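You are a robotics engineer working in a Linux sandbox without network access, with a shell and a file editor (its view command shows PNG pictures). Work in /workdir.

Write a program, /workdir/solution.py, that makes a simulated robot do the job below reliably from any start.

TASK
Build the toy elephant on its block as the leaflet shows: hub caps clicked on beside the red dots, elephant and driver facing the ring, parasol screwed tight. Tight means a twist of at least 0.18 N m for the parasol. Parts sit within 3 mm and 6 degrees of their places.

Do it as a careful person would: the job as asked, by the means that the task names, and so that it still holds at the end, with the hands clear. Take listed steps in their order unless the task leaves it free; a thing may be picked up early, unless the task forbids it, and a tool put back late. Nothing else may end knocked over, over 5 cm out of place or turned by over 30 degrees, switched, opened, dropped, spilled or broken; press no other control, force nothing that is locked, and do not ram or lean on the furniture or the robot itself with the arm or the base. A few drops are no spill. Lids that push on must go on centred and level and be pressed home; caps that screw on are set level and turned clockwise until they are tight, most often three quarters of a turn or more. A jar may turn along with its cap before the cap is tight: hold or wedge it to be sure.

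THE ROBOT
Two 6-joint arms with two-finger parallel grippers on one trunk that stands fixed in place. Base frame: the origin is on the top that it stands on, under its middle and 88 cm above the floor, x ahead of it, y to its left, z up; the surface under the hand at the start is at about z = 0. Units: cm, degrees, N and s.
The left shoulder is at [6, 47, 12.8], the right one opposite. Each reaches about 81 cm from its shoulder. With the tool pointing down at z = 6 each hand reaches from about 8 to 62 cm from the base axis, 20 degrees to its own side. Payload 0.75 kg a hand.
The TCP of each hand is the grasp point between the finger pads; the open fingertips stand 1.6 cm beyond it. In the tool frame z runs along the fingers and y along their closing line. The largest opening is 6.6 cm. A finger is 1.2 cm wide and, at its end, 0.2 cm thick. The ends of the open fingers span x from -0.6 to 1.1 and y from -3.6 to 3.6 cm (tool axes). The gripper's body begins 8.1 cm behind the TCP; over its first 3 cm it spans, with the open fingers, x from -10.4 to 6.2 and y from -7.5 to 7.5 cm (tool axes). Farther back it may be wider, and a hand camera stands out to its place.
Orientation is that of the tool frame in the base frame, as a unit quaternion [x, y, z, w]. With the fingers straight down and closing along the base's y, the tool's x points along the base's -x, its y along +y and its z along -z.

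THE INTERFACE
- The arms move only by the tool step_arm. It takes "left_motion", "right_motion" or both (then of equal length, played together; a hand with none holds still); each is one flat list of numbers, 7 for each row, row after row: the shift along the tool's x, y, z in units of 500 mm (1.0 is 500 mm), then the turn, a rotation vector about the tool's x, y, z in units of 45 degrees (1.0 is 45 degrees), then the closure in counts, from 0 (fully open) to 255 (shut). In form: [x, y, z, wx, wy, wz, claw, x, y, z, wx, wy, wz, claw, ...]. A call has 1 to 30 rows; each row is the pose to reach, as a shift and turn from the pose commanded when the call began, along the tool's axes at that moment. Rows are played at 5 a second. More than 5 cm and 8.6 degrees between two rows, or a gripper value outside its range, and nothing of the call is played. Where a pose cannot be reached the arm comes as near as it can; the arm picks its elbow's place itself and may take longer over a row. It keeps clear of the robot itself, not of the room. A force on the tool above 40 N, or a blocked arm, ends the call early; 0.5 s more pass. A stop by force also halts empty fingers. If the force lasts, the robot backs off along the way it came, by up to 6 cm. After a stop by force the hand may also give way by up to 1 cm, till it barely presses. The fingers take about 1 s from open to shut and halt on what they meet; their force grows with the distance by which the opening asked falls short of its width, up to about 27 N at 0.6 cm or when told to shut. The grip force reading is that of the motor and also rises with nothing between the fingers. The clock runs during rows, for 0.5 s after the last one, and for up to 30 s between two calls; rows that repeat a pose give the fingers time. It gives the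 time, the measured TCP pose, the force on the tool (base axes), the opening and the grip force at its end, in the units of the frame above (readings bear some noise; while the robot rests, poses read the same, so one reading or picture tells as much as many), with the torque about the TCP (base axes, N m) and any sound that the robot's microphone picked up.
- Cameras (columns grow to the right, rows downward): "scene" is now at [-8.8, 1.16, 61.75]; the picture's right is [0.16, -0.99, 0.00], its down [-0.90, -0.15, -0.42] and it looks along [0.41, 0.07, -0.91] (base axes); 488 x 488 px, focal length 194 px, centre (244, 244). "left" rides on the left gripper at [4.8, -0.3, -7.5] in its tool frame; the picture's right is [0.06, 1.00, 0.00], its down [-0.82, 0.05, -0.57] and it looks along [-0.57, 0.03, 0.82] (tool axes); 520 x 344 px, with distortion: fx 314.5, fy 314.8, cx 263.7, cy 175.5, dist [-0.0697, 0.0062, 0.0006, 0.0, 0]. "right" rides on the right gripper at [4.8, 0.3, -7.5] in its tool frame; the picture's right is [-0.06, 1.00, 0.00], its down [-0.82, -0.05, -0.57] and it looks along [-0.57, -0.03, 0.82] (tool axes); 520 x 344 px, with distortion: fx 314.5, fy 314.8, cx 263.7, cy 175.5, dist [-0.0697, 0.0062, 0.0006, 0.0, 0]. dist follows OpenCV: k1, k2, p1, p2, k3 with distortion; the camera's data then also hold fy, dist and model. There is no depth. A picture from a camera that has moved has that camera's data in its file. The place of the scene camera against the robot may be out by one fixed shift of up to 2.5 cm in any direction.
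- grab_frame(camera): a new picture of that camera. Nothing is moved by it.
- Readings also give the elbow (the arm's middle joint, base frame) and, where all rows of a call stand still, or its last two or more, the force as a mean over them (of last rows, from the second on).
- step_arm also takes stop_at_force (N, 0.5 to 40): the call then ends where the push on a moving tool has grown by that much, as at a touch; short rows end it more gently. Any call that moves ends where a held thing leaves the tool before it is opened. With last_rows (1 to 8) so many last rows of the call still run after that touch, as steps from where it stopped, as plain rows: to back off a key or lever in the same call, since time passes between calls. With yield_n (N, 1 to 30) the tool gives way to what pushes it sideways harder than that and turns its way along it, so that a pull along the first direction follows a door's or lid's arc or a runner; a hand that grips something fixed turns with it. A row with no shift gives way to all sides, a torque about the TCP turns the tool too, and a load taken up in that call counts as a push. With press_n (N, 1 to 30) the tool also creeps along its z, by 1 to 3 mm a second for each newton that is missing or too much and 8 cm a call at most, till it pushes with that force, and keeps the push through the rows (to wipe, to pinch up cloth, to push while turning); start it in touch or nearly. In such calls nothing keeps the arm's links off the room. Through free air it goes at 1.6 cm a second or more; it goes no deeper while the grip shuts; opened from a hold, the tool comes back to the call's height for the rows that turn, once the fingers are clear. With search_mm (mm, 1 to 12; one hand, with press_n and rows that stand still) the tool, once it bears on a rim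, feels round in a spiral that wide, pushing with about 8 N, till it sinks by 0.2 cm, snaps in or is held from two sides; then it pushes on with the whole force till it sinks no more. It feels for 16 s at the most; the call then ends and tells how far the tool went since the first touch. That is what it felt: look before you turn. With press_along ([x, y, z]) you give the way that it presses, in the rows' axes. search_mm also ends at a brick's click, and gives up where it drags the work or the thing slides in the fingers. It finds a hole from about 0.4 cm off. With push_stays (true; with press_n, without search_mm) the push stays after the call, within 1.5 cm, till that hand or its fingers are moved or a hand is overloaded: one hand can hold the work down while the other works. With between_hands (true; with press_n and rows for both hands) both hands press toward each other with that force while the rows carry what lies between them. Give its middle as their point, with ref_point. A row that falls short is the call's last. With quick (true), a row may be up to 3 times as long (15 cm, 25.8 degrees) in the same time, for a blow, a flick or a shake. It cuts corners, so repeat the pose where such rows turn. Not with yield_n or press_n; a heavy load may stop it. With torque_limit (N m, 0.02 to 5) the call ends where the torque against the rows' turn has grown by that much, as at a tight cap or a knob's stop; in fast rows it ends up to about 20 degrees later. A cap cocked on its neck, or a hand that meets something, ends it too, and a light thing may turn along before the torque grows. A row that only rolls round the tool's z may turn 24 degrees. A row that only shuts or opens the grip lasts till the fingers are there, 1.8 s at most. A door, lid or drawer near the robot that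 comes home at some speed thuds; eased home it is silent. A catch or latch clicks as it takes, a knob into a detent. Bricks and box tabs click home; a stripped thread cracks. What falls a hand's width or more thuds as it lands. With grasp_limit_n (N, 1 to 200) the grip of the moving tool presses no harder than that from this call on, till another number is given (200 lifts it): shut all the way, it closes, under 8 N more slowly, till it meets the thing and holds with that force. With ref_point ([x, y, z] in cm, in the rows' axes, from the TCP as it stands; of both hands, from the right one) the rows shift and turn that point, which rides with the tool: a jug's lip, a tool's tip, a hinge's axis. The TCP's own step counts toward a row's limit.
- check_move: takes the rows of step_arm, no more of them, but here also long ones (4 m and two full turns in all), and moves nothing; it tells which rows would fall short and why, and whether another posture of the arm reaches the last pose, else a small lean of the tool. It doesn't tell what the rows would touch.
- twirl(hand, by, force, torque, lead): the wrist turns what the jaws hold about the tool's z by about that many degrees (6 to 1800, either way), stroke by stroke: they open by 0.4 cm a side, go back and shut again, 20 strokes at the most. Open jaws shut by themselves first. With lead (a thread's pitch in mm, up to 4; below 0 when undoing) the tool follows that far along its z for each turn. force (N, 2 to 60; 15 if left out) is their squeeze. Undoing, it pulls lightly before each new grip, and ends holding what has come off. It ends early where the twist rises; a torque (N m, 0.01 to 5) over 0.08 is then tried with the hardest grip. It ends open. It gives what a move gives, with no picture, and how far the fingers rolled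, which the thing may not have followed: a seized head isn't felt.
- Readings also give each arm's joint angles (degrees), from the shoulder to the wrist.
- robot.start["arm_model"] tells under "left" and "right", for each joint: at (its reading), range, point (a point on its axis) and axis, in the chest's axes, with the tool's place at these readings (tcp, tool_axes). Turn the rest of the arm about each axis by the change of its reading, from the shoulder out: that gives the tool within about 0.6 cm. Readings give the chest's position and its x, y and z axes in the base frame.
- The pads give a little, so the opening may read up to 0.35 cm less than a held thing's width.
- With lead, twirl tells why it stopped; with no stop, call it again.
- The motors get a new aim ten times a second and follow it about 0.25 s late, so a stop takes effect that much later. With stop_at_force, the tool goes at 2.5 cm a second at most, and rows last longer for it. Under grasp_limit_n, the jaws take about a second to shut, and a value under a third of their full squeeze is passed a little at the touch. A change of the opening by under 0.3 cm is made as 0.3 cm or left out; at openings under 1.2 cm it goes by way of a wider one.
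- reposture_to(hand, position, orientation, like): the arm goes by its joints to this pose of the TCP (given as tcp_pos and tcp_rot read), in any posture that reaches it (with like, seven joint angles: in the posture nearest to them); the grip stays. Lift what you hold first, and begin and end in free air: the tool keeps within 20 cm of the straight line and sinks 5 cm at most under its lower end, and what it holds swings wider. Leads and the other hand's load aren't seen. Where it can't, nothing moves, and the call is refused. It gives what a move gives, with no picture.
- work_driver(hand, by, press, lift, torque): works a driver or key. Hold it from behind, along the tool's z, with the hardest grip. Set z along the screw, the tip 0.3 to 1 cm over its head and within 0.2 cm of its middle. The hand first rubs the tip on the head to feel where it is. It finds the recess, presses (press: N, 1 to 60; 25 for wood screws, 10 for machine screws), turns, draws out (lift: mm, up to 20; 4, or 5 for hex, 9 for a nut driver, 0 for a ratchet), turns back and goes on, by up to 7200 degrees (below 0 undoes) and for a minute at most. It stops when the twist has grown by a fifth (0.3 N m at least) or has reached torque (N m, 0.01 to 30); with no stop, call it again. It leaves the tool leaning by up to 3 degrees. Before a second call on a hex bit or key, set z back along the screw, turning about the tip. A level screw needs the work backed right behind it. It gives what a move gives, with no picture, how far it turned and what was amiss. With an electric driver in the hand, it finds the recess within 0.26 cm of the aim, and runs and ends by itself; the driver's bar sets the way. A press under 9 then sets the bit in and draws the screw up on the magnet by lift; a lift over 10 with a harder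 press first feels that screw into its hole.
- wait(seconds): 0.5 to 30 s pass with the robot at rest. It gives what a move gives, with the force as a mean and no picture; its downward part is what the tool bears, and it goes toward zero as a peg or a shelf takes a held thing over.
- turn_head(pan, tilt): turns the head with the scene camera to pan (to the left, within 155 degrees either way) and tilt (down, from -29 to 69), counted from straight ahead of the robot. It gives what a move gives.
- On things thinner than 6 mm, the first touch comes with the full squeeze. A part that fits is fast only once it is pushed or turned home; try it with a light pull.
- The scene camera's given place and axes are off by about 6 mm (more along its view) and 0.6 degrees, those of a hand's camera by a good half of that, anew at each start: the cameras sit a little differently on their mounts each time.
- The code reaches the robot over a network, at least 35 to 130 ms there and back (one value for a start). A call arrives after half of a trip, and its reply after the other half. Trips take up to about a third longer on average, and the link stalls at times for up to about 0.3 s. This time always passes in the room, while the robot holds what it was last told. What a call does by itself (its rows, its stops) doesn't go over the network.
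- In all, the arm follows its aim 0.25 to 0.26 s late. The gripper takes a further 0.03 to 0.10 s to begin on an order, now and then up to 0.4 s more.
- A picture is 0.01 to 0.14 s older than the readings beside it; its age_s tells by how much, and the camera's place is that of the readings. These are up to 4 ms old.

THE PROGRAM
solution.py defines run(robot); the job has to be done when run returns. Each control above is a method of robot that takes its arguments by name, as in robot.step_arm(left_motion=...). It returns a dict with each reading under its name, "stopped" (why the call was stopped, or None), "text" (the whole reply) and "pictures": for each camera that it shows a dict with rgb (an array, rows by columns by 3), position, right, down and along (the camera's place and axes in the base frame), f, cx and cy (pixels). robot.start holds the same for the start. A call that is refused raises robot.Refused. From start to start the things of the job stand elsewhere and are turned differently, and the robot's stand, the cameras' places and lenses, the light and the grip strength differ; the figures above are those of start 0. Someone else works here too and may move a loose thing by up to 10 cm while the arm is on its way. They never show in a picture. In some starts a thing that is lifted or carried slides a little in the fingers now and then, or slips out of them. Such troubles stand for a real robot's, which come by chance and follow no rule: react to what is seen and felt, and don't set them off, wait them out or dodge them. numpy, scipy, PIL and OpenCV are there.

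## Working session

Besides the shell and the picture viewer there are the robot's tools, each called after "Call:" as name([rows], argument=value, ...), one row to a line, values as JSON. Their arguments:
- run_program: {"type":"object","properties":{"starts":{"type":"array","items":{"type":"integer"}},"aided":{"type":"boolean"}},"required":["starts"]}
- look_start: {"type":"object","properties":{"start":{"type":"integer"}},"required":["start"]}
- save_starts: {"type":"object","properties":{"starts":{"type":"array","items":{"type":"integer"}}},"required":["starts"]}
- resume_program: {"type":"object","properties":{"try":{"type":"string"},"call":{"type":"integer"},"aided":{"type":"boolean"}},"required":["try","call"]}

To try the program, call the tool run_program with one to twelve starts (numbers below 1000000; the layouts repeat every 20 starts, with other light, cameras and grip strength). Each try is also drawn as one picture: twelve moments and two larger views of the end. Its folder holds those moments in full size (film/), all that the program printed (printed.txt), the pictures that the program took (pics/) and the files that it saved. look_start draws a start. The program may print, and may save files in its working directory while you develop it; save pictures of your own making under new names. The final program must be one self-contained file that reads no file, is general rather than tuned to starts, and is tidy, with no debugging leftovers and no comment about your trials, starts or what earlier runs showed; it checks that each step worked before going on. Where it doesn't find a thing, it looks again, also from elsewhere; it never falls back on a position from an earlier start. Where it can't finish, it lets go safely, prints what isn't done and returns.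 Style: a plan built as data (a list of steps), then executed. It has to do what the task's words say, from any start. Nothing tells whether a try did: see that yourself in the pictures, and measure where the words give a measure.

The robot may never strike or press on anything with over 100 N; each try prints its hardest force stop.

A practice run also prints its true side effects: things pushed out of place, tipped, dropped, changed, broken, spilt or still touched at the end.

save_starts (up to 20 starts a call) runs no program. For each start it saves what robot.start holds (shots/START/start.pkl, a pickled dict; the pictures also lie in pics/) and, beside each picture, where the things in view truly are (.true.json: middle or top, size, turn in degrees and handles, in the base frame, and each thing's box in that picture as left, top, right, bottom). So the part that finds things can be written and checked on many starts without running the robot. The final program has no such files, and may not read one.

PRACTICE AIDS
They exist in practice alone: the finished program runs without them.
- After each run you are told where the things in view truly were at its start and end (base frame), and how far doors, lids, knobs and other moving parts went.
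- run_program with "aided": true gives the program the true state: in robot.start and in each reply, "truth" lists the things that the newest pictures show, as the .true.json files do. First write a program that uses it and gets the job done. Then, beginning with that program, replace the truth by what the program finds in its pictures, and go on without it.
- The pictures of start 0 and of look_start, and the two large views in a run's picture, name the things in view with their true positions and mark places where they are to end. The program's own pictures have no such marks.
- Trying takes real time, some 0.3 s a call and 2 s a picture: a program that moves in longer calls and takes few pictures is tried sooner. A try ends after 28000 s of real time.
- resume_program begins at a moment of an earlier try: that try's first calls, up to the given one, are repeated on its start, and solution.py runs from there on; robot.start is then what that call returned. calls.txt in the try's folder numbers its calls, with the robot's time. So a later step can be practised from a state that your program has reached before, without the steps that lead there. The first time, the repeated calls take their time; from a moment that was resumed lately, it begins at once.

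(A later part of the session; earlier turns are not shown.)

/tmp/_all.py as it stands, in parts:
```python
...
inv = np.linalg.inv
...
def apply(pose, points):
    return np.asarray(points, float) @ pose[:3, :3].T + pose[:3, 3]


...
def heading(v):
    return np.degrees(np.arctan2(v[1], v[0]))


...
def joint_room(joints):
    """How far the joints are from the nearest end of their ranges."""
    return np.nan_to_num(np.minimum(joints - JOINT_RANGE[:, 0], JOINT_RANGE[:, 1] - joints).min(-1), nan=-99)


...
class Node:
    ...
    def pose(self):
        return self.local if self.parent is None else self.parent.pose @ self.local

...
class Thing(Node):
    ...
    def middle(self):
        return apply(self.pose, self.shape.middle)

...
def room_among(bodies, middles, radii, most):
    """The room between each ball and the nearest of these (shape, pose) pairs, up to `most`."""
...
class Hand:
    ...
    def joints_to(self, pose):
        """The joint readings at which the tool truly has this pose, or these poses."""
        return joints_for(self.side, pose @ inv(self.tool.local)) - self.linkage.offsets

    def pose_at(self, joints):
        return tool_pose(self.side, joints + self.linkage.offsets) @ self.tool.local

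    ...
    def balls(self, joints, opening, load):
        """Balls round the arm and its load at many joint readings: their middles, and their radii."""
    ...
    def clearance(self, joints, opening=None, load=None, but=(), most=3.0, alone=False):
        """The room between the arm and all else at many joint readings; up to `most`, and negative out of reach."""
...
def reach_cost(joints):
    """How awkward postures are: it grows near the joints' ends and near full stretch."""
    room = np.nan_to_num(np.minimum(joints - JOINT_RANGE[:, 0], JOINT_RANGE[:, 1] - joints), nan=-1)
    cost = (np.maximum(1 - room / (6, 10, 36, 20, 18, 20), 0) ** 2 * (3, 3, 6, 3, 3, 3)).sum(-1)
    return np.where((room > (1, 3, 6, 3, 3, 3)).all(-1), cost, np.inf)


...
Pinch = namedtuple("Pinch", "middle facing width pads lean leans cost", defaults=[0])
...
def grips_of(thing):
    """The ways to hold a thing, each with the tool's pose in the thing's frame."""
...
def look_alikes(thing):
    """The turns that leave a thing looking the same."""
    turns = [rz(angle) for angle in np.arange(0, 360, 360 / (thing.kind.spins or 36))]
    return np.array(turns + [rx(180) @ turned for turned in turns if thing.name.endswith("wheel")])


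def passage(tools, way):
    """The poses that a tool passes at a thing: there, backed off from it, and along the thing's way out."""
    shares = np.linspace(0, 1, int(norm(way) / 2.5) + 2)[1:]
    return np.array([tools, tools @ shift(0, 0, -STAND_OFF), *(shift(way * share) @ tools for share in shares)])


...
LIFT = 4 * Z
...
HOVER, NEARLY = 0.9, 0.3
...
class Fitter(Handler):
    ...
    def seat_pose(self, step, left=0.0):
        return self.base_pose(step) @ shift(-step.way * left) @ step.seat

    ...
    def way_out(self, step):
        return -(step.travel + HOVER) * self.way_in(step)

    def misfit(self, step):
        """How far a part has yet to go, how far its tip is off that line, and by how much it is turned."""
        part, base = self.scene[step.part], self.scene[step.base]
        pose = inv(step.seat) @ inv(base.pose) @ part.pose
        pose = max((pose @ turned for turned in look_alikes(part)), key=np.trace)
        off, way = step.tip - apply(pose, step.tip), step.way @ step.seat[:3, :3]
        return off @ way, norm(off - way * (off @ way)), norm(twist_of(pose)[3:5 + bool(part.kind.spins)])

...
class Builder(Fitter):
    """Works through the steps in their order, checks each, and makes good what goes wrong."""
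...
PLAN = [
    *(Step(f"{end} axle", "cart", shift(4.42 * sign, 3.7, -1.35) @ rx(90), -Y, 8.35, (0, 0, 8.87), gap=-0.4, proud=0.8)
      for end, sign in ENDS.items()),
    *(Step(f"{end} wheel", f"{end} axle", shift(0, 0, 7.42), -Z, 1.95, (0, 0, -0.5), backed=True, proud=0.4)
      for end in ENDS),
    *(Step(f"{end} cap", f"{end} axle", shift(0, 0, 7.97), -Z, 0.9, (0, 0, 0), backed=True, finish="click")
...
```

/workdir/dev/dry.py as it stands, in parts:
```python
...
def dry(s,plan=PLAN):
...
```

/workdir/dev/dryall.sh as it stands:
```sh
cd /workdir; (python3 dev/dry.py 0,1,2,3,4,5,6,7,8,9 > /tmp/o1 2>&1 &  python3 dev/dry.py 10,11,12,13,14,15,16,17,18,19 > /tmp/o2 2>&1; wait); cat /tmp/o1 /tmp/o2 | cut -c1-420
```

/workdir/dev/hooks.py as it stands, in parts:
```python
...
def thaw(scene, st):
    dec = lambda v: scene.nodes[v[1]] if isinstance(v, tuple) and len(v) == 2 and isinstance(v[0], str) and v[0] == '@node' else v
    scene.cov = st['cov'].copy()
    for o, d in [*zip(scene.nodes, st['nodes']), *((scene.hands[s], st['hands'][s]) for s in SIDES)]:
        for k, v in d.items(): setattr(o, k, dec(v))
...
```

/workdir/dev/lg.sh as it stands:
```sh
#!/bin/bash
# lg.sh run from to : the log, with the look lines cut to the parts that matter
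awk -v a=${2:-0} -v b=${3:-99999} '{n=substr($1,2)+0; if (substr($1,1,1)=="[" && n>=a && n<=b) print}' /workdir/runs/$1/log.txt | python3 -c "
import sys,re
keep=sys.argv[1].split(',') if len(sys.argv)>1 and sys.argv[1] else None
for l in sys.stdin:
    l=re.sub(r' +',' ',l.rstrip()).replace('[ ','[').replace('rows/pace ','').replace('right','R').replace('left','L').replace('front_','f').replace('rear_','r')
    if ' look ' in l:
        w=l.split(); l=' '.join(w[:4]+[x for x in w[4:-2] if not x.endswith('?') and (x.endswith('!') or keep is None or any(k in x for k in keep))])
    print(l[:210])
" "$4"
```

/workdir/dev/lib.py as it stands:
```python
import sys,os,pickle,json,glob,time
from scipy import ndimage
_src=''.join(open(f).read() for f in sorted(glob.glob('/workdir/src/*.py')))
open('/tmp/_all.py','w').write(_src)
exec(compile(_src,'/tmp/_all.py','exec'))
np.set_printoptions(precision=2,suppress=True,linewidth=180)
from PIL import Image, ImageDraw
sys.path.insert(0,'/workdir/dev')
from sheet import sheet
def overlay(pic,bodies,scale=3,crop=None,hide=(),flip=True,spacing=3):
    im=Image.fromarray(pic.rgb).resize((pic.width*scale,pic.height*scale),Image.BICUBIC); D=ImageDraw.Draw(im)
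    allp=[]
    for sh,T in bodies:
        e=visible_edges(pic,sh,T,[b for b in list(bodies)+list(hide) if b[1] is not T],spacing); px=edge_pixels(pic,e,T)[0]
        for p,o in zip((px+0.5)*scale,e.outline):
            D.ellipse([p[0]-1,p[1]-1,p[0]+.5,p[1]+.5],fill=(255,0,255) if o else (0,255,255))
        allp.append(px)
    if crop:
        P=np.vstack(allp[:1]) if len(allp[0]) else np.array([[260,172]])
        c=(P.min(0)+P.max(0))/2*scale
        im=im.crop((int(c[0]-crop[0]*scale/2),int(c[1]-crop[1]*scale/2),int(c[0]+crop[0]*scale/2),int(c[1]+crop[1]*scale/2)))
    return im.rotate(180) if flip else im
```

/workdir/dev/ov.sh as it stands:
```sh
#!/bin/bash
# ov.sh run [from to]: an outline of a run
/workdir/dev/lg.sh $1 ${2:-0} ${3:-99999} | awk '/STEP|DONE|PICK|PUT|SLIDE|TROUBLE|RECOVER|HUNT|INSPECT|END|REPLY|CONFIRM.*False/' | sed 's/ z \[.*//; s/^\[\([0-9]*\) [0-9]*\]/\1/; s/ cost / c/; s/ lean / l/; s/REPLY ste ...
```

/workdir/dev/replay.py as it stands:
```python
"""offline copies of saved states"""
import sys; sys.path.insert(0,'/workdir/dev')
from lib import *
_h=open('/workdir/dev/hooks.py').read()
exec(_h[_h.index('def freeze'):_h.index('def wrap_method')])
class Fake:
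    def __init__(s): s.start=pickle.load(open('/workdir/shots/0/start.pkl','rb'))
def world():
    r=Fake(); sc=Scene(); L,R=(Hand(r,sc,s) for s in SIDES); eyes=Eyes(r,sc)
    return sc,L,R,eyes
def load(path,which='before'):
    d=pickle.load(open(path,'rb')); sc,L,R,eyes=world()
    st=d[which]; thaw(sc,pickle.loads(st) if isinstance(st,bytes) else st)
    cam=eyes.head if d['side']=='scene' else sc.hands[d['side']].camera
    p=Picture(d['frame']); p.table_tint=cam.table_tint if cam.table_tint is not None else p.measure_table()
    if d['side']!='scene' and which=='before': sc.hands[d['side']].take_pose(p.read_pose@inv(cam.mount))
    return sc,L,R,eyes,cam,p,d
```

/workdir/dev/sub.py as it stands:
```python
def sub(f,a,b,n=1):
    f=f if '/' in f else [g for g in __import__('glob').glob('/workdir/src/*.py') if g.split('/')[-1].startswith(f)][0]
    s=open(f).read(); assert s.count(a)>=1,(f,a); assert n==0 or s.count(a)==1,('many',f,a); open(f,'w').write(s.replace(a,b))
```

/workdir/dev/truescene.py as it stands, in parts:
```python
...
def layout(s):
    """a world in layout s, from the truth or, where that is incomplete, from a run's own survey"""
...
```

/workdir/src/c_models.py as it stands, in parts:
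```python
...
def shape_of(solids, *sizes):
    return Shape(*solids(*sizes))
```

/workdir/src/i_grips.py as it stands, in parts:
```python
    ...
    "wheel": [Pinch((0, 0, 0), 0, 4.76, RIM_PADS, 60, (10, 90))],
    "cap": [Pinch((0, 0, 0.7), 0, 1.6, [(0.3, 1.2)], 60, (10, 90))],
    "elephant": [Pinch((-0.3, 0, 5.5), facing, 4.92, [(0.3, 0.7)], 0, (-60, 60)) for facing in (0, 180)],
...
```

```bash
cd /workdir; bash dev/lg.sh 029_start7 0 44 parasol,driver | grep -v " move \| grip" | cut -c1-130; python3 - <<'E'
exec(open('/workdir/dev/sub.py').read())
sub('i_','"cap": [Pinch((0, 0, 0.7), 0, 1.6, [(0.3, 1.2)], 60, (10, 90))]','"cap": [Pinch((0, 0, 0.7), 0, 1.6, [(0.35, 1.33)], 60, (10, 90))]')
E
time bash dev/dryall.sh
```

```text
[6 8] search scene leaflet True [59.64 0.32 13.25] up [-0. -0. 1.] share 0.82
[6 8] search scene block True [34.36 3.6 2.7 ] up [0. -0. 1.] share 0.72
[6 8] search scene rest True [28.36 24.64 1.57] up [-0. 0. 1.] share 0.68
[6 8] search scene rack True [16.79 -12.42 1.21] up [0. -0. 1.] share 0.65
[6 8] search scene elephant True [42.8 24.87 4.92] up [0. -0. 1.] share 0.72
[6 8] search scene saddle True [42.33 42.81 1.72] up [0. 0. 1.] share 0.61
[6 8] search scene holder True [36.59 -28.35 1. ] up [-0. -0. 1.] share 0.81
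[6 8] search scene parasol True [13.67 23.12 3.05] up [0.64 0.01 -0.77] share 0.65
[6 8] search scene seat True [28.97 -28.62 0.98] up [-0. 0. 1.] share 0.55
[6 8] search scene driver True [37.62 -6.15 1.97] up [-0. -0. 1.] share 0.65
[8 19] look R seat:0.32/190!
[8 19] search R seat True [26.62 -29.38 0.99] up [0.03 -0.01 -1. ] share 0.41
[9 19] look R
[9 19] CONFIRM seat False
[11 24] look R driver:0.62/139
[11 24] CONFIRM driver True
[15 37] look L faxle:0.36/201! parasol:0.24/198!
[15 37] search L parasol False
[15 37] CONFIRM parasol False
[17 41] look L
[17 41] CONFIRM rest True
[19 46] look L
[19 46] CONFIRM saddle True
[19 46] HUNT parasol
[21 49] search scene parasol True [12.34 22.66 3.05] up [0.62 0.01 -0.78] share 0.64
[24 58] look L parasol:0.23/191!
[24 58] search L parasol False
[24 58] CONFIRM parasol False
[26 62] look L
[26 62] search L parasol False
[28 64] look L
[28 64] search L parasol True [14.76 23.53 3.03] up [0.63 0.01 -0.77] share 0.38
[30 67] look L parasol:0.33/96!
[30 67] search L parasol False
[30 67] CONFIRM parasol False
[34 82] look R driver:0.65/81
[34 82] search R parasol True [27.57 -29.7 3.06] up [0.63 0.01 -0.78] share 0.59
[36 86] look R parasol:0.56/169
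[36 86] CONFIRM parasol True
[36 86] HUNT seat
[38 92] search scene seat True [13.9 23.91 0.99] up [-0. 0. -1.] share 0.77
[41 101] look L seat:0.34/163!
[41 101] search L seat True [13.51 23.49 0.99] up [-0. 0. 1.] share 0.65
[42 101] look L
[42 101] CONFIRM seat True
[42 101] STATE surveyed
0 30s seat:l1/-40 faxle:l7/-100 eleph:l3/-60 raxle:l1/-110 fwhee:r5/80 drive:r2/10 <r tight 0.06 2.54 glide/settle> rwhee:r5/90 <l tight -0.02 3.00 glide/settle> fcap:r5/80 FAIL rear cap: no hand finds a way to move the rear cap 146 82
1 30s faxle:l3/-100 rest:l0/-0 raxle:l2/-90 fwhee:r5/70 <l tight -0.03 3.00 glide/settle> rwhee:r5/90 <l tight -0.03 3.00 glide/settle> fcap:r4/80 rcap:r7/90 rcap:r2/60 eleph:l0/-0 saddl:l3/-30 seat:l2/30 drive:r2/10 paras:r0/-10 screw l2/100 240 140
2 21s faxle:l1/-110 raxle:l1/-130 fwhee:r1/70 rwhee:r1/70 fcap:r2/60 rcap:r3/60 eleph:l1/-20 saddl:r2/-30 seat:l2/40 drive:r1/-0 paras:r0/-20 screw r4/100 215 130
3 22s rest:l0/-0 faxle:l3/-100 eleph:l0/10 raxle:l1/-110 fwhee:r1/70 rwhee:r1/70 fcap:r3/70 rcap:r3/80 eleph:l1/10 saddl:l1/-10 seat:l1/-40 drive:r2/-10 paras:r2/-50 screw l2/100 234 140
4 22s faxle:l2/-100 eleph:l1/-30 raxle:l1/-130 fwhee:r1/70 rwhee:r1/70 fcap:r2/60 rcap:r3/70 eleph:r1/-20 saddl:r4/-20 seat:l0/-20 drive:r1/-0 paras:r2/-50 screw r4/100 229 136
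5 21s saddl:l2/-50 faxle:l2/-110 raxle:l1/-110 fwhee:r1/70 rwhee:r1/70 fcap:r2/70 rcap:r3/80 <l tight 0.07 3.00 glide/settle> eleph:l1/-20 saddl:r2/-30 seat:l0/-20 drive:r1/-0 paras:r3/-70 screw r4/100 231 136
6 27s rest:l0/-0 faxle:l5/-110 raxle:l2/-90 fwhee:r4/70 rwhee:r3/80 fcap:r4/80 rcap:r7/70 eleph:l0/-0 saddl:l2/-10 seat:l1/-30 drive:r2/10 paras:r2/-50 screw r2/100 219 134
7 26s faxle:l4/-100 eleph:l0/10 raxle:l1/-110 fwhee:r1/70 rwhee:r4/80 fcap:r3/80 rcap:r5/90 rcap:r2/60 eleph:l1/10 saddl:l1/-10 seat:l1/-20 drive:r2/-10 paras:r5/-110 screw l2/100 242 142
8 22s faxle:l4/-100 eleph:l1/10 raxle:l2/-100 fwhee:r1/60 rwhee:r0/60 fcap:r2/60 rcap:r2/60 eleph:l1/10 saddl:l3/-20 seat:l0/-10 drive:r3/-10 paras:r4/-100 screw l2/100 228 136
9 23s faxle:l5/-110 eleph:l0/-0 raxle:l2/-100 fwhee:r2/70 rwhee:r1/90 fcap:r4/80 rcap:r5/80 eleph:r2/50 saddl:l0/-10 saddl:r2/-40 seat:l1/-30 drive:r1/-0 paras:r3/-90 screw r2/100 242 142
10 56s faxle:l2/-100 eleph:l1/-10 raxle:l1/-120 fwhee:r1/60 paras:r3/-70 rwhee:r1/60 fcap:r2/70 rcap:r3/80 eleph:r1/-20 saddl:l2/-20 seat:l0/-20 drive:r6/0 drive:r2/-10 paras:l2/30 screw r4/100 260 148
11 23s faxle:l6/-100 eleph:l0/-0 raxle:l2/-90 fwhee:r3/60 rwhee:r2/60 fcap:r3/70 rcap:r4/80 eleph:l0/-0 saddl:l5/-10 seat:l0/-10 drive:r2/10 paras:r2/30 screw r2/100 228 136
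12 30s rest:l0/-0 faxle:l2/-110 raxle:l3/-100 fwhee:r1/70 drive:r2/-10 rwhee:r1/70 fcap:r3/70 rcap:r4/80 eleph:l4/-30 saddl:l5/-30 seat:l1/-30 drive:r2/-0 paras:r0/-10 screw r2/100 237 140
13 37s faxle:l5/-110 eleph:l2/40 drive:r5/-30 <r tight -0.03 2.13 glide/settle> <r tight 0.07 0.07 glide/put_down> <r tight 0.07 0.07 glide/let_go> raxle:l2/-100 fwhee:r2/80 rwhee:r4/80 fcap:r4/80 rcap:r5/90 rcap:r2/60 eleph:r4/30 saddl:l1/-10 seat:l1/-20 drive:r1/-0 paras:r3/-80 screw r2/100 254 148
14 22s faxle:l2/-110 eleph:r3/-60 raxle:l1/-130 fwhee:r1/70 rwhee:r1/70 fcap:r3/70 rcap:r3/80 eleph:l1/-20 saddl:l2/-30 seat:l0/-20 drive:r1/-0 paras:r3/-70 screw r4/100 229 136
15 22s rest:l0/-0 faxle:l2/-110 eleph:l1/-20 raxle:l1/-130 fwhee:r1/60 rwhee:r1/60 fcap:r2/70 rcap:r3/70 eleph:r1/-20 saddl:l3/30 seat:l0/-20 drive:r1/-0 paras:r2/-50 screw r4/100 239 140
16 25s faxle:l2/-100 eleph:l1/-20 raxle:l1/-120 fwhee:r1/70 rwhee:r2/80 fcap:r3/80 rcap:r4/90 rcap:r2/60 eleph:l1/-20 saddl:l2/-20 seat:l0/-20 drive:r1/-0 paras:r3/-70 screw r4/100 240 142
17 28s faxle:l5/-110 raxle:l2/-100 rack:r2/-0 fwhee:r3/70 rwhee:r3/90 <l tight -0.02 3.00 glide/settle> fcap:r5/80 <l tight 0.06 1.79 glide/settle> rcap:r5/90 rcap:r2/60 eleph:l0/-10 eleph:r0/-0 FAIL saddle: no hand finds a way to move the saddle 181 103
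18 19s faxle:l5/-100 eleph:l1/20 raxle:l1/-120 fwhee:r1/70 rwhee:r1/60 fcap:r2/60 rcap:r3/70 eleph:l1/20 saddl:l3/20 seat:l0/-10 drive:r2/-0 paras:r2/-50 screw l2/100 222 136
19 20s faxle:l6/-100 <l tight 0.06 3.00 glide/settle> <l tight 0.09 1.32 glide/settle> eleph:l0/-0 raxle:l3/-100 fwhee:r1/70 rwhee:r4/60 fcap:r3/80 rcap:r6/60 eleph:l0/-0 saddl:l1/-10 seat:l1/-30 drive:r1/-0 paras:r4/-70 screw r2/100 229 136
real	4m43.079s
user	8m38.685s
sys	0m4.547s
```

```bash
cd /workdir; bash dev/ov.sh 027_start31; cat dev/topview.py; python3 - <<'E'
exec(open('/workdir/dev/truescene.py').read())
for s in (0,11,17):
    sc,L,R,eyes=layout(s)
    print(s,' '.join(f"{n}:{t.middle[0]:.0f},{t.middle[1]:.0f}/{heading(t.pose[:3,0]):.0f}" for n,t in sc.things.items()))
E
```

```text
16 STEP front axle; 16 PICK front axle L c5.3 l-110; 46 DONE front axle [0.43 0.09 0.79]; 
48 STEP rear axle; 48 PICK elephant L c0.0 l0; 58 PUT elephant [32.35 27. 0.5 ] [0. 0. 1.]; 66 PICK rear axle L c2.2 l-90; 93 DONE rear axle [0.18 0.05 0.3 ]; 
95 STEP front wheel; 95 TROUBLE no hand can bring the front wheel to its place; 95 RECOVER; 
102 STEP front wheel; 102 TROUBLE no hand can bring the front wheel to its place; 102 RECOVER; 
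110 STEP front wheel; 110 TROUBLE no hand can bring the front wheel to its place; 110 RECOVER; 
118 STEP front wheel; 118 TROUBLE no hand can bring the front wheel to its place; 118 RECOVER; 
126 STEP front wheel; 126 TROUBLE no hand can bring the front wheel to its place; 126 RECOVER; 131 END ['front axle', 'front wheel', 'rear wheel', 'front cap', 'rear cap', 'elephant', '; 
def topview(sc,k=7,extra=()):
    c=sc['cart'].pose[:3,3]; im=Image.new('RGB',(54*k,42*k),'white'); D=ImageDraw.Draw(im)
    f=lambda P:np.c_[(28-(P[:,1]-c[1]))*k,(21-(P[:,0]-c[0]))*k]
    for t in sc.things.values():
        if not t.found: continue
        P=apply(t.pose,t.shape.skin[0]); P=P[P[:,2]<10]
        for sel,col in ((P[:,2]<=1.9,(200,200,200)),(P[:,2]>1.9,(0,0,0))): D.point([tuple(p) for p in f(P[sel])],fill=col)
    for x in (-4.42,4.42):
        for y0,y1 in ((3.4,12.4),(-3.4,-6.1)):
            p=f(c+np.array([[x-2.38,y0,0],[x+2.38,y1,0]])); D.rectangle([*p.min(0),*p.max(0)],outline=(255,0,0))
    for P in extra: D.point([tuple(p) for p in f(P)],fill=(0,160,0))
    return im
0 leaflet:49,4/0 block:23,3/0 rest:16,25/-114 rack:12,-17/65 elephant:33,20/78 saddle:20,44/-73 holder:37,-24/-119 parasol:28,-27/15 seat:19,12/6 driver:27,-4/-145 cart:22,3/0 front axle:13,26/-114 front wheel:17,-16/65 front cap:14,-21/65 rear axle:19,24/-114 rear wheel:10,-13/65 rear cap:8,-18/65
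11 leaflet:48,-6/2 block:23,-2/0 rest:16,15/-66 rack:14,-16/117 elephant:30,14/88 saddle:16,34/78 holder:32,-27/-90 parasol:22,-38/-23 seat:42,22/-170 driver:33,-16/168 cart:22,-2/0 front axle:13,13/-66 front wheel:16,-12/117 front cap:19,-18/117 rear axle:19,16/-66 rear wheel:10,-15/117 rear cap:13,-21/117
17 leaflet:50,-8/0 block:23,-7/0 rest:18,12/-68 rack:16,-20/80 elephant:31,16/92 saddle:2,13/-5 holder:32,-32/-90 parasol:37,-40/-145 seat:38,25/0 driver:32,-21/-72 cart:22,-7/0 front axle:14,10/-68 front wheel:20,-18/80 front cap:19,-24/80 rear axle:21,13/-68 rear wheel:13,-16/80 rear cap:12,-22/80
```

```bash
cd /workdir; python3 - <<'E'
exec(open('/workdir/dev/truescene.py').read())
sc,L,R,eyes=layout(17); t=sc['saddle']; print(t.pose)
for h in (L,R):
  for g in grips_of(t):
    for T in look_alikes(t):
        tool=t.pose@T@g.pose; j=h.joints_to(passage(tool,LIFT))
        if joint_room(j).min()>-8 and g.cost%1.5<99 and abs(g.pose[2,3]-grips_of(t)[0].pose[2,3])<99:
            r=h.clearance(j,6.4,but=[t],alone=True)
            if h is L: print(h.side,'%.0f'%np.degrees(np.arctan2(-g.pose[0,2],-g.pose[2,2])),j[0].round(),'room',joint_room(j).round(1),r)
E
```

```text
[[ 1.    0.09  0.    1.5 ]
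 [-0.09  1.    0.   13.4 ]
 [ 0.    0.    1.    3.2 ]
 [ 0.    0.    0.    1.  ]]
left -120 [-69.  65. 100. -73. 126. 163.] room [ 0.2 -1.7 -0.1 -0.4] [-13.89  -9.    -9.    -9.  ]
left -110 [-67.  59. 102. -69. 118. 161.] room [8.2 5.7 7.7 7.2] [-10.41 -11.78  -8.41  -6.41]
left -100 [-66.  53. 105. -66. 110. 160.] room [10.9 12.9 10.9 10.9] [-6.74 -7.44 -4.74 -4.1 ]
left -90 [-65.  47. 107. -63. 102. 157.] room [11.2 16.1 11.2 11.2] [-5.2  -5.2  -3.58 -1.87]
left -80 [-66.  41. 110. -60.  95. 155.] room [10.7 15.6 10.7 10.7] [-3.51 -2.82 -1.78 -1.  ]
left -70 [-67.  35. 112. -56.  87. 151.] room [ 9.4 14.2  9.4  9.4] [-1.72 -1.29 -0.8  -0.81]
left -60 [-69.  29. 114. -52.  80. 147.] room [ 7.3 11.9  7.3  7.3] [-0.77 -0.79 -0.77 -0.4 ]
left -50 [-72.  23. 116. -48.  73. 141.] room [4.3 8.6 4.3 4.3] [-0.88  0.78 -0.52  1.03]
left -40 [-76.  18. 118. -42.  66. 134.] room [0.5 4.3 0.5 0.5] [-0.62  1.92  0.91  2.83]
left -30 [-81.  14. 119. -34.  60. 125.] room [-4.2 -1.1 -4.2 -4.2] [-9. -9. -9. -9.]
left 30 [-80.  15. 119. -34.  60. -54.] room [-3.4 -0.3 -3.4 -3.4] [-9. -9. -9. -9.]
left 40 [-75.  19. 118. -42.  66. -45.] room [1.2 4.9 1.2 1.2] [-0.63  2.04  0.62  2.07]
left 50 [-72.  24. 116. -47.  73. -38.] room [4.9 9.1 4.9 4.9] [-1.77 -1.12 -0.89  0.57]
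left 60 [-69.  30. 114. -52.  80. -33.] room [ 7.7 12.2  7.7  7.7] [-3.75 -3.66 -1.78 -1.31]
left 70 [-67.  36. 112. -56.  87. -28.] room [ 9.7 14.4  9.7  9.7] [-5.96 -4.6  -3.96 -2.46]
left 80 [-66.  42. 109. -59.  95. -25.] room [10.9 15.7 10.9 10.9] [-8.53 -7.83 -6.53 -4.53]
left 90 [-65.  48. 107. -63. 102. -22.] room [11.2 16.1 11.2 11.2] [-10.9 -10.9  -8.9  -6.9]
left 100 [-66.  54. 104. -66. 110. -20.] room [10.7 13.2 10.7 10.7] [-13.01 -13.7  -11.01  -9.01]
left 110 [-67.  60. 102. -69. 118. -18.] room [8.4 6.  8.  7.5] [-14.79 -16.16 -12.79 -10.79]
left 120 [-69.  65.  99. -73. 126. -17.] room [ 0.5 -1.5  0.2 -0.1] [-16.18  -9.   -14.18  -9.  ]
left -120 [-68.  65.  99. -73. 126. 162.] room [ 0.  -2.  -0.3 -0.6] [-14.12  -9.    -9.    -9.  ]
left -110 [-66.  59. 102. -69. 118. 161.] room [7.9 5.4 7.4 6.9] [-10.56 -11.93  -8.56  -6.56]
left -100 [-65.  53. 104. -66. 110. 159.] room [11.4 12.5 11.4 11.4] [-6.82 -7.51 -4.82 -3.7 ]
left -90 [-65.  47. 107. -62. 103. 157.] room [11.8 16.6 11.8 11.8] [-5.2  -5.2  -3.24 -1.73]
left -80 [-65.  41. 109. -59.  95. 154.] room [11.3 16.1 11.3 11.3] [-3.43 -2.74 -1.85 -0.75]
left -70 [-67.  35. 112. -56.  88. 151.] room [10.  14.7 10.  10. ] [-1.72 -0.98 -0.86 -0.61]
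left -60 [-69.  28. 114. -52.  81. 146.] room [ 7.8 12.4  7.8  7.8] [-0.9  -0.38 -0.57 -0.21]
left -50 [-72.  23. 116. -47.  73. 141.] room [4.8 9.  4.8 4.8] [-0.71  1.1  -0.32  1.26]
left -40 [-76.  18. 118. -41.  67. 134.] room [0.9 4.7 0.9 0.9] [-0.44  2.29  1.15  3.  ]
left -30 [-80.  14. 119. -34.  60. 125.] room [-3.9 -0.7 -3.9 -3.9] [-9. -9. -9. -9.]
left 30 [-80.  14. 119. -34.  60. -54.] room [-3.   0.1 -3.  -3. ] [-9.  3. -9. -9.]
left 40 [-75.  19. 117. -41.  67. -45.] room [1.6 5.3 1.6 1.6] [-0.21  2.3   1.02  2.49]
left 50 [-71.  24. 116. -47.  73. -38.] room [5.4 9.5 5.4 5.4] [-1.43 -0.88 -0.46  0.96]
left 60 [-68.  29. 114. -52.  80. -33.] room [ 8.2 12.7  8.2  8.2] [-3.55 -3.73 -1.56 -0.9 ]
left 70 [-66.  36. 111. -56.  88. -29.] room [10.3 14.9 10.3 10.3] [-5.81 -4.44 -3.81 -2.31]
left 80 [-65.  42. 109. -59.  95. -25.] room [11.4 16.2 11.4 11.4] [-8.45 -7.76 -6.45 -4.45]
left 90 [-65.  48. 106. -62. 103. -22.] room [11.8 16.6 11.8 11.8] [-10.9 -10.9  -8.9  -6.9]
left 100 [-65.  54. 104. -65. 110. -20.] room [11.3 12.8 11.3 11.3] [-13.09 -13.78 -11.09  -9.09]
left 110 [-67.  60. 101. -69. 118. -18.] room [8.2 5.6 7.7 7.2] [-14.94 -16.31 -12.94 -10.94]
left 120 [-69.  66.  99. -73. 126. -17.] room [ 0.3 -1.7 -0.  -0.3] [-16.41  -9.    -9.    -9.  ]
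```

```bash
cd /workdir; python3 - <<'E'
exec(open('/workdir/dev/replay.py').read())
def builder(path):
    sc,L,R,eyes=world(); st=pickle.load(open(path,'rb')); thaw(sc,st['scene'])
    b=Builder.__new__(Builder); b.scene,b.hands,b.eyes=sc,[L,R],eyes; b.steps={s.part:s for s in PLAN}; b.done=set(st.get('done',()))
    return b
b=builder('/workdir/runs/027_start31/states/2.pkl'); sc=b.scene; L,R=b.hands
print(' '.join(f"{n}:{t.middle[0]:.1f},{t.middle[1]:.1f}/{heading(t.pose[:3,0]):.0f}" for n,t in sc.things.items()))
step=b.steps['front wheel']; t=sc['front wheel']; print(b.seat_pose(step), R.linkage.offsets, b.misfit(b.steps['front axle']))
for g in grips_of(t):
    tools=b.seat_pose(step,NEARLY)@look_alikes(t)@g.pose; j=R.joints_to(passage(tools,b.way_out(step))); c=reach_cost(j).max(0); k=c.argmin()
    ok=np.isfinite(c); 
    r=np.min([R.clearance(x[ok],4.76,but=[t],alone=True) for x in j],0) if ok.any() else [0]
    print('%.0f'%np.degrees(np.arctan2(-g.pose[0,2],-g.pose[2,2])),ok.sum(),'%.1f'%c[k],j[0,k].round(),'%.2f'%np.max(r))
E
```

```text
leaflet:48.3,-6.7/3 block:23.2,-2.3/-0 rest:17.0,14.3/-67 rack:14.8,-16.6/117 elephant:30.2,27.0/-0 saddle:16.4,33.4/78 holder:32.0,-27.3/0 parasol:22.2,-38.5/-45 seat:42.5,21.7/0 driver:33.4,-16.5/165 cart:22.5,-2.4/-1 front axle:19.0,-2.4/-5 front wheel:16.4,-12.4/113 front cap:19.2,-18.0/-73 rear axle:27.8,-2.9/180 rear wheel:10.3,-15.4/110 rear cap:13.2,-21.0/-79
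[[ 0.17  0.99 -0.02 18.93]
 [-0.02 -0.02 -1.   -5.66]
 [-0.99  0.17  0.01  4.32]
 [ 0.    0.    0.    1.  ]] [-1.79  1.11 -1.5   1.2   1.64  3.78] (np.float64(0.42304902630869456), np.float64(0.062399963491078105), np.float64(0.650466442561864))
10 24 2.2 [ 54.  37. 139. 134.  90. -61.] -1.56
20 22 0.9 [ 50.  42. 132. 121.  94. -59.] -1.00
30 18 0.2 [ 48.  46. 124. 112.  99. -57.] -0.90
40 17 0.0 [ 47.  51. 116. 104. 104. -55.] 0.07
50 15 0.0 [ 46.  51. 107.  92. 103. -56.] 0.02
60 17 0.0 [ 46.  51.  98.  81. 103. -56.] 0.04
70 16 0.0 [ 48.  50.  89.  71. 103. -55.] 0.04
80 17 0.0 [ 51.  44.  84.  55.  98. -52.] 0.00
90 18 0.0 [ 54.  44.  76.  44. 100. -48.] 0.04
10 23 2.2 [ 53.  37. 139. 133.  90. -61.] -1.42
20 22 0.9 [ 50.  42. 132. 121.  94. -59.] -1.00
30 18 0.2 [ 48.  46. 124. 111.  99. -57.] -0.72
40 17 0.0 [ 47.  51. 115. 103. 104. -55.] 0.06
50 15 0.0 [ 46.  51. 106.  92. 103. -56.] 0.02
60 16 0.0 [ 46.  51.  98.  81. 103. -56.] 0.05
70 16 0.0 [ 47.  50.  89.  71. 104. -54.] 0.03
80 17 0.0 [ 50.  45.  83.  55.  98. -52.] 0.02
90 18 0.0 [ 54.  44.  76.  44. 101. -48.] 0.04
```

```bash
cd /workdir; cat >> dev/replay.py <<'E'
def builder(path):
    sc,L,R,eyes=world(); st=pickle.load(open(path,'rb')); thaw(sc,st['scene'])
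    b=Builder.__new__(Builder); b.scene,b.hands,b.eyes=sc,[L,R],eyes; b.steps={s.part:s for s in PLAN}; b.done=set(st.get('done',()))
    return b
def why(h,j,opening,but):
    m,r=h.balls(np.atleast_2d(j),opening,None); out={'table':m[0,:,2]-r}
    out['mast']=room_among([(shape_of(mast_solids),np.eye(4))],m,r,3)[0]
    for t in h.scene.things.values():
        if t.found and t not in but: out[t.name]=room_among([(t.shape,t.pose)],m,r,3)[0]
    n=min(out,key=lambda k:out[k].min()); k=out[n].argmin()
    return '%s %.2f ball %s r%.1f'%(n,out[n][k],apply(inv(h.pose_at(j)),m[0,k]).round(1),r[k])
E
python3 - <<'E'
__name__='x'
exec(open('/workdir/dev/dry.py').read())
sc,L,R,eyes=layout(17); t=sc['saddle']
for n in ('front axle','rear axle'): sc[n].found=False
for g in grips_of(t):
    lean=np.degrees(np.arctan2(-g.pose[0,2],-g.pose[2,2]))
    for T in look_alikes(t):
        j=L.joints_to(t.pose@T@g.pose)
        if joint_room(j)>0 and abs(lean)<75: print('%.0f %.1f'%(lean,joint_room(j)),why(L,j,6.4,[t]))
E
```

```text
-70 9.4 table -1.72 ball [ 5.2 -0.  -8.4] r1.9
-60 7.3 rest -0.61 ball [ 5.2  0.  -8.4] r1.9
-50 4.3 rest -0.21 ball [ 5.2 -0.  -8.4] r1.9
-40 0.5 table 0.72 ball [0.8 3.4 1.6] r0.0
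40 1.2 rest -0.63 ball [ -8.4  -0.  -12. ] r3.8
50 4.9 rest -1.77 ball [ -8.4  -0.  -12. ] r3.8
60 7.7 rest -3.75 ball [ -8.4   0.  -12. ] r3.8
70 9.7 table -5.96 ball [ -8.4   0.  -12. ] r3.8
-70 10.0 rest -1.72 ball [ 5.2  0.  -8.4] r1.9
-60 7.8 rest -0.90 ball [ 5.2  0.  -8.4] r1.9
-50 4.8 rest -0.30 ball [ 5.2 -0.  -8.4] r1.9
-40 0.9 table 1.06 ball [0.8 3.4 1.6] r0.0
40 1.6 rest -0.21 ball [ -8.4   0.  -12. ] r3.8
50 5.4 rest -1.43 ball [ -8.4   0.  -12. ] r3.8
60 8.2 rest -3.55 ball [ -8.4   0.  -12. ] r3.8
70 10.3 table -5.81 ball [ -8.4   0.  -12. ] r3.8
```

```bash
cd /workdir; python3 - <<'E'
import pickle
s=pickle.load(open('/workdir/shots/17/start.pkl','rb'))
m=s['arm_model']
for k,v in m['left'].items() if isinstance(m['left'],dict) else enumerate(m['left']): print(k,v)
E
python3 - <<'E'
exec(open('/workdir/dev/truescene.py').read())
for s in range(20):
    sc,L,R,eyes=layout(s)
    print(s,' '.join(f"{n[:4]}:{t.middle[0]:.0f},{t.middle[1]:.0f}" for n,t in sc.things.items() if ' ' not in n and n not in('leaflet','block')))
E
```

```text
at [50.23, 9.34, 0.0, 66.86, -0.04, 104.37, 50.13]
range [[-175.0, 175.0], [-104.0, 70.0], [0.0, 0.0], [2.0, 178.0], [-175.0, 175.0], [-105.0, 126.0], [-175.0, 175.0]]
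point [[6.0, 47.0, -4.8], [6.0, 47.0, 0.0], [6.0, 47.0, 0.0], [12.87, 38.74, 28.64], [25.3, 23.81, 33.41], [31.51, 16.35, 35.8], [31.45, 16.43, 25.32]]
axis [[0.0, 0.0, -1.0], [0.7686, 0.6397, 0.0], [0.0, 0.0, 0.0], [0.7686, 0.6397, 0.0], [-0.6213, 0.7464, -0.2386], [0.7685, 0.6399, 0.0007], [0.0058, -0.008, 1.0]]
slides [False, False, False, False, False, False, False]
tcp [31.4, 16.51, 15.82]
tool_axes [[-1.0, 0.0008, 0.005], [0.0008, 1.0, 0.008], [-0.005, 0.008, -1.0]]
0 rest:16,25 rack:12,-17 elep:33,20 sadd:20,44 hold:37,-24 para:28,-27 seat:19,12 driv:27,-4 cart:22,3
1 rest:26,17 rack:13,-18 elep:35,36 sadd:20,34 hold:31,-19 para:31,-19 seat:11,30 driv:22,-9 cart:21,3
2 rest:36,17 rack:26,-22 elep:54,29 sadd:17,5 hold:42,-28 para:42,-28 seat:19,36 driv:40,-13 cart:37,-2
3 rest:27,19 rack:17,-14 elep:40,16 sadd:30,34 hold:42,-22 para:25,-31 seat:4,15 driv:36,-12 cart:32,3
4 rest:31,19 rack:29,-20 elep:47,15 sadd:24,1 hold:47,-27 para:55,-34 seat:11,12 driv:48,-14 cart:37,-2
5 rest:18,5 rack:20,-16 elep:46,24 sadd:31,8 hold:47,-27 para:44,-38 seat:35,35 driv:36,-20 cart:37,-2
6 rest:17,15 rack:14,-18 elep:33,22 sadd:29,38 hold:32,-27 para:34,-39 seat:6,21 driv:30,-15 cart:22,-2
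7 rest:27,24 rack:15,-13 elep:41,24 sadd:41,42 hold:35,-29 para:28,-30 seat:14,23 driv:36,-7 cart:32,3
8 rest:17,18 rack:25,-12 elep:41,16 sadd:24,40 hold:42,-22 para:27,-30 seat:42,35 driv:46,-13 cart:32,3
9 rest:14,14 rack:20,-21 elep:30,6 sadd:36,24 hold:32,-32 para:34,-26 seat:21,33 driv:36,-16 cart:22,-7
10 rest:30,20 rack:25,-15 elep:43,15 sadd:35,38 hold:47,-27 para:40,-12 seat:14,19 driv:50,-3 cart:37,-2
11 rest:16,15 rack:14,-16 elep:30,14 sadd:16,34 hold:32,-27 para:22,-38 seat:42,22 driv:33,-16 cart:22,-2
12 rest:21,6 rack:24,-22 elep:38,15 sadd:30,28 hold:31,-38 para:31,-38 seat:38,34 driv:35,-14 cart:32,-7
13 rest:13,15 rack:13,-20 elep:34,15 sadd:32,37 hold:37,-28 para:35,-18 seat:16,29 driv:38,1 cart:27,-2
14 rest:32,20 rack:20,-14 elep:47,12 sadd:40,35 hold:47,-27 para:39,-39 seat:26,2 driv:48,-17 cart:37,-2
15 rest:25,18 rack:33,-17 elep:47,17 sadd:19,34 hold:47,-27 para:42,-40 seat:34,35 driv:47,-9 cart:37,-2
16 rest:26,17 rack:19,-14 elep:44,15 sadd:32,38 hold:47,-27 para:38,-33 seat:35,29 driv:33,-16 cart:37,-2
17 rest:18,12 rack:16,-20 elep:31,16 sadd:2,13 hold:32,-32 para:37,-40 seat:38,25 driv:32,-21 cart:22,-7
18 rest:14,23 rack:20,-8 elep:36,20 sadd:26,41 hold:37,-22 para:24,-34 seat:49,32 driv:40,-11 cart:27,3
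19 rest:10,16 rack:12,-15 elep:36,17 sadd:35,35 hold:37,-27 para:20,-34 seat:17,29 driv:39,-2 cart:27,-2
```

```bash
cd /workdir; grep -h -o "out of reach.*" runs/*/log.txt | cut -c1-330 | sort | uniq -c | sort -rn | head -20; grep -l -i "check_move" runs/*/solution.py; grep -h -i "limit\|its end\|range" runs/*/printed.txt | cut -c1-300 | head -20
```

```text
      1 out of reach, approached as far as the arm can': "row 7 (row 7: the arm would meet the robot's body; short by 0.6 cm and 0.0 degrees)"}
runs/003_start1/solution.py
runs/005_start1/solution.py
runs/005_start21/solution.py
runs/005_start41/solution.py
{'stopped': None, 'text': 'right hand would fall short: row 2 (row 2: joint 2 at its end (1 is at the shoulder); short by 45.8 cm and 0.0 degrees; no clear posture reaches the last pose from here)', 'right hand would fall short': 'row 2 (row 2: joint 2 at its end (1 is at the shoulder); short by 45.
STOP None [('right hand out of reach, approached as far as the arm can', 'row 2 (row 2: joint 5 at its end (1 is at the shoulder); short by 2.4 cm and 0.0 degrees)')]
STOP None [('right hand out of reach, approached as far as the arm can', 'row 2 (row 2: joint 5 at its end (1 is at the shoulder); short by 2.6 cm and 0.0 degrees)')]
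STOP None [('right hand out of reach, approached as far as the arm can', 'row 2 (row 2: joint 5 at its end (1 is at the shoulder); short by 2.6 cm and 0.0 degrees)')]
```

```bash
cd /workdir; for r in 003_start1 005_start1; do echo == $r; cut -c1-420 runs/$r/printed.txt | head -30; done; grep -n -B8 -A12 "check_move" runs/005_start1/solution.py | head -70
```

```text
== 003_start1
/workdir/runs/003_start1 ['.link', 'solution.py', 'printed.txt', 'pics']
[{'name': 'wheeled axle', 'centre': [23.8, 14.8, 3.0], 'size': [4.8, 4.8, 9.4], 'yaw': 121.0, 'tilt': 90, 'foot_top_z': [0.6, 5.4]}, {'name': 'spoked wheel', 'centre': [11.0, -14.7, 3.0], 'size': [4.8, 4.8, 1.0], 'yaw': -12.0, 'tilt': 90, 'foot_top_z': [0.5, 5.5]}, {'name': 'wheeled axle', 'centre': [29.6, 18.4, 3.0], 'size': [4.8, 4.8, 9.4], 'yaw': 121.0, 'tilt': 90, 'foot_top_z': [0.6, 5.4]}, {'name': 'spoked wheel
1.5803570747375488 clock: 1.8
left_tcp_pos: [36.74, 42.81, 28.66]
left_tcp_rot: [0.002, 1.0, 0.004, -0.004]
left_ft_force: [2.3, 0.2, 1.0]
left_torque: [-0.07, -0.01, -0.02]
left_opening: 6.6
left_grip_force: 0.1
left_joint angles: [8.0, -8.1, 0.0, 87.9, -0.3, 100.7, 7.7]
left_elbow: [7.7, 46.8, 43.31]
right_tcp_pos: [29.96, -30.36, 29.91]
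right_tcp_rot: [0.001, 1.0, -0.004, -0.004]
right_ft_force: [-8.5, -5.5, -7.7]
right_torque: [-0.17, 0.28, 0.06]
right_opening: 6.6
right_grip_force: 0.0
right_joint angles: [34.9, -11.0, 0.0, 88.6, -0.1, 103.1, 34.9]
right_elbow: [6.1, -46.88, 43.39]
right joints allow a turn about the tool's z of: [140.0, -210.0]
chest position: [0.0, 0.02, 12.8]
chest axes: [[1.0, 0.0, 0.0], [0.0, 1.0, 0.0], [0.0, 0.0, 1.0]]
head pan, tilt: [6.9, 61.7] dict_keys(['stopped', 'text', 'clock', 'left_tcp_pos', 'left_tcp_rot', 'left_ft_force', 'left_torque', 'left_opening', 'left_grip_force', 'left_joint angles', 'left_elbow', 'right_tcp_pos', 'right_tcp_rot', 'right_ft_force', 'right_torque', 'right_opening', 'right_grip_force', 'right_joint angles', 'right_elbow', "right joints allow a turn about the tool's z of", 'chest position', 'chest a
[{'name': 'wheeled axle', 'centre': [23.8, 14.8, 3.0], 'size': [4.8, 4.8, 9.4], 'yaw': 121.0, 'tilt': 90, 'foot_top_z': [0.6, 5.4]}, {'name': 'spoked wheel', 'centre': [11.0, -14.7, 3.0], 'size': [4.8, 4.8, 1.0], 'yaw': -12.0, 'tilt': 90, 'foot_top_z': [0.5, 5.5]}, {'name': 'wheeled axle', 'centre': [29.6, 18.4, 3.0], 'size': [4.8, 4.8, 9.4], 'yaw': 121.0, 'tilt': 90, 'foot_top_z': [0.6, 5.4]}, {'name': 'spoked wheel
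 right t 1.8 pos [ 29.96 -30.36  29.91] err [-0.04 -0.36 -0.09] [-0.5  0.5 -0.1] F [-8.5, -5.5, -7.7] q [34.9, -11.0, 0.0, 88.6, -0.1, 103.1, 34.9]
0.7731785774230957 taken dict_keys(['stopped', 'text', 'taken', 'truth', 'pictures']) dict_keys(['right'])
[{'name': 'wheeled axle', 'centre': [23.8, 14.8, 3.0], 'size': [4.8, 4.8, 9.4], 'yaw': 121.0, 'tilt': 90, 'foot_top_z': [0.6, 5.4]}, {'name': 'spoked wheel', 'centre': [11.0, -14.7, 3.0], 'size': [4.8, 4.8, 1.0], 'yaw': -12.0, 'tilt': 90, 'foot_top_z': [0.5, 5.5]}, {'name': 'wheeled axle', 'centre': [29.6, 18.4, 3.0], 'size': [4.8, 4.8, 9.4], 'yaw': 121.0, 'tilt': 90, 'foot_top_z': [0.6, 5.4]}, {'name': 'spoked wheel
 right t 4.3 pos [27.02 -8.38 23.6 ] err [ 0.02 -0.38 -0.4 ] [-1.1  0.4 -0.5] F [-3.1, -12.4, -4.7] q [76.0, 8.3, 0.0, 84.7, -34.2, 80.7, 79.8]
 right t 5.8 pos [30.   -7.98 15.24] err [0.   0.02 0.24] [-0.2 -0.8 -0.2] F [0.8, 2.7, 4.6] q [68.6, 13.8, 0.0, 90.2, -25.9, 68.5, 76.7]
 right t 7.6 pos [28.12  2.23 20.32] err [ 1.12 -5.77 -3.68] [-0.7  3.7 -0.1] F [-5.2, -20.4, -7.0] q [76.7, 31.9, 0.0, 53.8, -30.6, 87.4, 76.1]
== 005_start1
[ 60. -20.  90.   0. 100.   0.] [ 19.5  -23.62  33.61] right hand would fall short: row 11, 12, 13, 14, 15, 16, 17, 18, 19, 20, 21, 22, 23, 24, 25, 26, 27, 28, 29, 30 (row 11: the arm would meet the robot's body; short by 1.0 cm and 2.0 degrees; no clear 
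[60. 20. 90.  0. 60.  0.] [29.76 -5.85  9.02] right hand would fall short: row 11, 12, 13, 14, 15, 16, 17, 18, 19, 20, 21, 22, 23, 24, 25, 26, 27, 28, 29, 30 (row 11: the arm would meet the robot's body; short by 1.1 cm and 1.0 degrees; no clear 
[60. 40. 60.  0. 60.  0.] [36.11  5.15  7.97] right hand would fall short: row 11, 12, 13, 14, 15, 16, 17, 18, 19, 20, 21, 22, 23, 24, 25, 26, 27, 28, 29, 30 (row 11: the arm would meet the robot's body; short by 1.2 cm and 1.0 degrees; no clear 
[ 60.   0. 120.   0.  40.   0.] [ 25.38 -13.42   9.02] right hand would fall short: row 11, 12, 13, 14, 15, 16, 17, 18, 19, 20, 21, 22, 23, 24, 25, 26, 27, 28, 29, 30 (row 11: the arm would meet the robot's body; short by 0.9 cm and 1.0 degrees; no clear 
[ 60. -30. 140.   0.  70.   0.] [ 15.17 -31.11  11.52] right hand would fall short: row 11, 12, 13, 14, 15, 16, 17, 18, 19, 20, 21, 22, 23, 24, 25, 26, 27, 28, 29, 30 (row 11: the arm would meet the robot's body; short by 0.5 cm and 2.0 degrees; no clear 
[60. 55. 60.  0. 20.  0.] [40.65 13.02 -1.68] right hand would fall short: row 11, 12, 13, 14, 15, 16, 17, 18, 19, 20, 21, 22, 23, 24, 25, 26, 27, 28, 29, 30 (row 11: the arm would meet the robot's body; short by 1.3 cm and 1.0 degrees; no clear 
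[ 60. -50. 120.   0.  90.   0.] [ 13.94 -33.26  28.13] right hand would fall short: row 11, 12, 13, 14, 15, 16, 17, 18, 19, 20, 21, 22, 23, 24, 25, 26, 27, 28, 29, 30 (row 11: the arm would meet the robot's body; short by 0.9 cm and 3.0 degrees; no clear 
[-30. -20.  90.   0. 100.   0.] [ 29.38 -60.5   33.61] right hand would fall short: row 14, 15, 16, 17, 18, 19, 20, 21, 22, 23, 24, 25, 26, 27, 28, 29, 30 (row 14: the arm would meet the robot's body; short by 0.4 cm and 1.0 degrees; no clear posture reac
[-30.  20.  90.   0.  60.   0.] [ 47.15 -70.76   9.02] right hand would fall short: row 14, 15, 16, 17, 18, 19, 20, 21, 22, 23, 24, 25, 26, 27, 28, 29, 30 (row 14: the arm would meet the robot's body; short by 0.6 cm and 1.0 degrees; no clear posture reac
pitch 0 every row is in reach
pitch 90 every row is in reach
pitch 170 every row is in reach
155.2370901107788
99-def run(robot):
100-    b=Bot(robot); rec=[]
101-    def jpath(h,qa,qb,n=12):
102-        return [fk(h,qa+(qb-qa)*k/n) for k in range(1,n+1)]
103-    def chk(h,poses):
104-        p0,R0=b.cmd[h]; rows=[]
105-        for p,R in poses:
106-            rows+=list(R0.T@(p-p0)/50)+list(Rot.from_matrix(R0.T@R).as_rotvec(degrees=True)/45)+[0]
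107:        return robot.check_move(**{h+'_motion':[float(v) for v in rows]})['text']
108-    h='right'
109-    q0=ik(h,*b.cmd[h])
110-    for q2,q3,q5 in [(-20,90,100),(20,90,60),(40,60,60),(0,120,40),(-30,140,70),(55,60,20),(-50,120,90)]:
111-        qa=np.array([60,q2,q3,0,q5,0.]); qb=qa.copy(); qb[0]=135
112-        P=jpath(h,q0,qa,5)+jpath(h,qa,qb,25)
113-        print(qa,fk(h,qa)[0],chk(h,P)[:200])
114-    for q2,q3,q5 in [(-20,90,100),(20,90,60)]:
115-        qa=np.array([-30,q2,q3,0,q5,0.]); qb=qa.copy(); qb[0]=-130
116-        P=jpath(h,q0,qa,5)+jpath(h,qa,qb,25)
117-        print(qa,fk(h,qa)[0],chk(h,P)[:200])
118-    for q6 in (0,90,170):
119-        qa=np.array([30,0,80,0,80,q6]); qb=qa.copy(); qb[4]=126
```

```bash
cd /workdir; bash dev/lg.sh 027_start25 430 447 cap | cut -c1-190;  python3 dev/show.py 027_start25 $(ls runs/027_start25/looks | grep -E '^(43[3-9]|44[0-5])\.pkl' | sed 's/.pkl//' | tr '\n' ',' | sed 's/,$//') front_cap 1
```

```text
[430 791] move L 1.0 err [0.07 0.06 0.01] at [55.61 58.79 9.83] F [7.9 1.9 1.7] op 6.61
[431 791] look L fcap:0.06/75!
[431 791] search L front cap False
[431 791] CONFIRM front cap False
[431 791] TROUBLE the front cap is nowhere to be seen
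[431 791] RECOVER
[431 791] STATE r431
[434 794] grip L 6.60 -> 6.61 0.0
[435 799] move L 1.0 err [-0.02 -0.02 -0.06] at [27.94 46.77 30.22] F [3.2 1.4 0.8] op 6.61
[435 799] PUT front cap [9. -6.76 0.8 ] [1. 0. 0.]
[436 805] move R 0.75 err [-0.07 -0.15 -0.58] at [36.43 -84.48 27.97] F [2.4 -4.7 -1.7] op 1.52
[437 805] look R
[438 807] move R 0.3 err [-0.04 0.04 0.14] at [36.47 -84.28 26.29] F [2.1 -5.4 2. ] op 1.52
[439 809] move R 0.1 err [0.01 0.03 0.14] at [36.52 -84.29 25.53] F [0. -1. 5.7] op 1.52
[441 812] REPLY step_arm None {'heard': 'thud'}
[441 812] grip R 6.60 -> 6.61 0.0
[442 814] REPLY step_arm None {'R hand out of reach, approached as far as the arm can': "row 7 (row 7: the arm would meet the robot's body; short by 0.6 cm and 0.0 degrees)"}
[444 816] move R 0.25 err [0.83 0.04 -0.94] at [34.76 -84.22 27.68] F [-0.2 -0.5 -2.9] op 6.61
[445 816] look R
[445 816] STATE 8
[446 820] move R 1.0 err [0.05 0.08 0.1 ] at [27.33 -46.47 30.3 ] F [5.8 -1.4 3. ] op 6.61
[447 820] headfit rest 0.70/120
[447 820] headfit rack 0.74/158
[447 820] headfit elephant 0.68/96
[447 820] headfit saddle 0.68/62
[447 820] headfit holder 0.78/33
[447 820] headfit parasol 0.71/32
[447 820] headfit seat 0.74/36
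[447 820] headfit driver 0.75/24
[447 820] HUNT front cap
```

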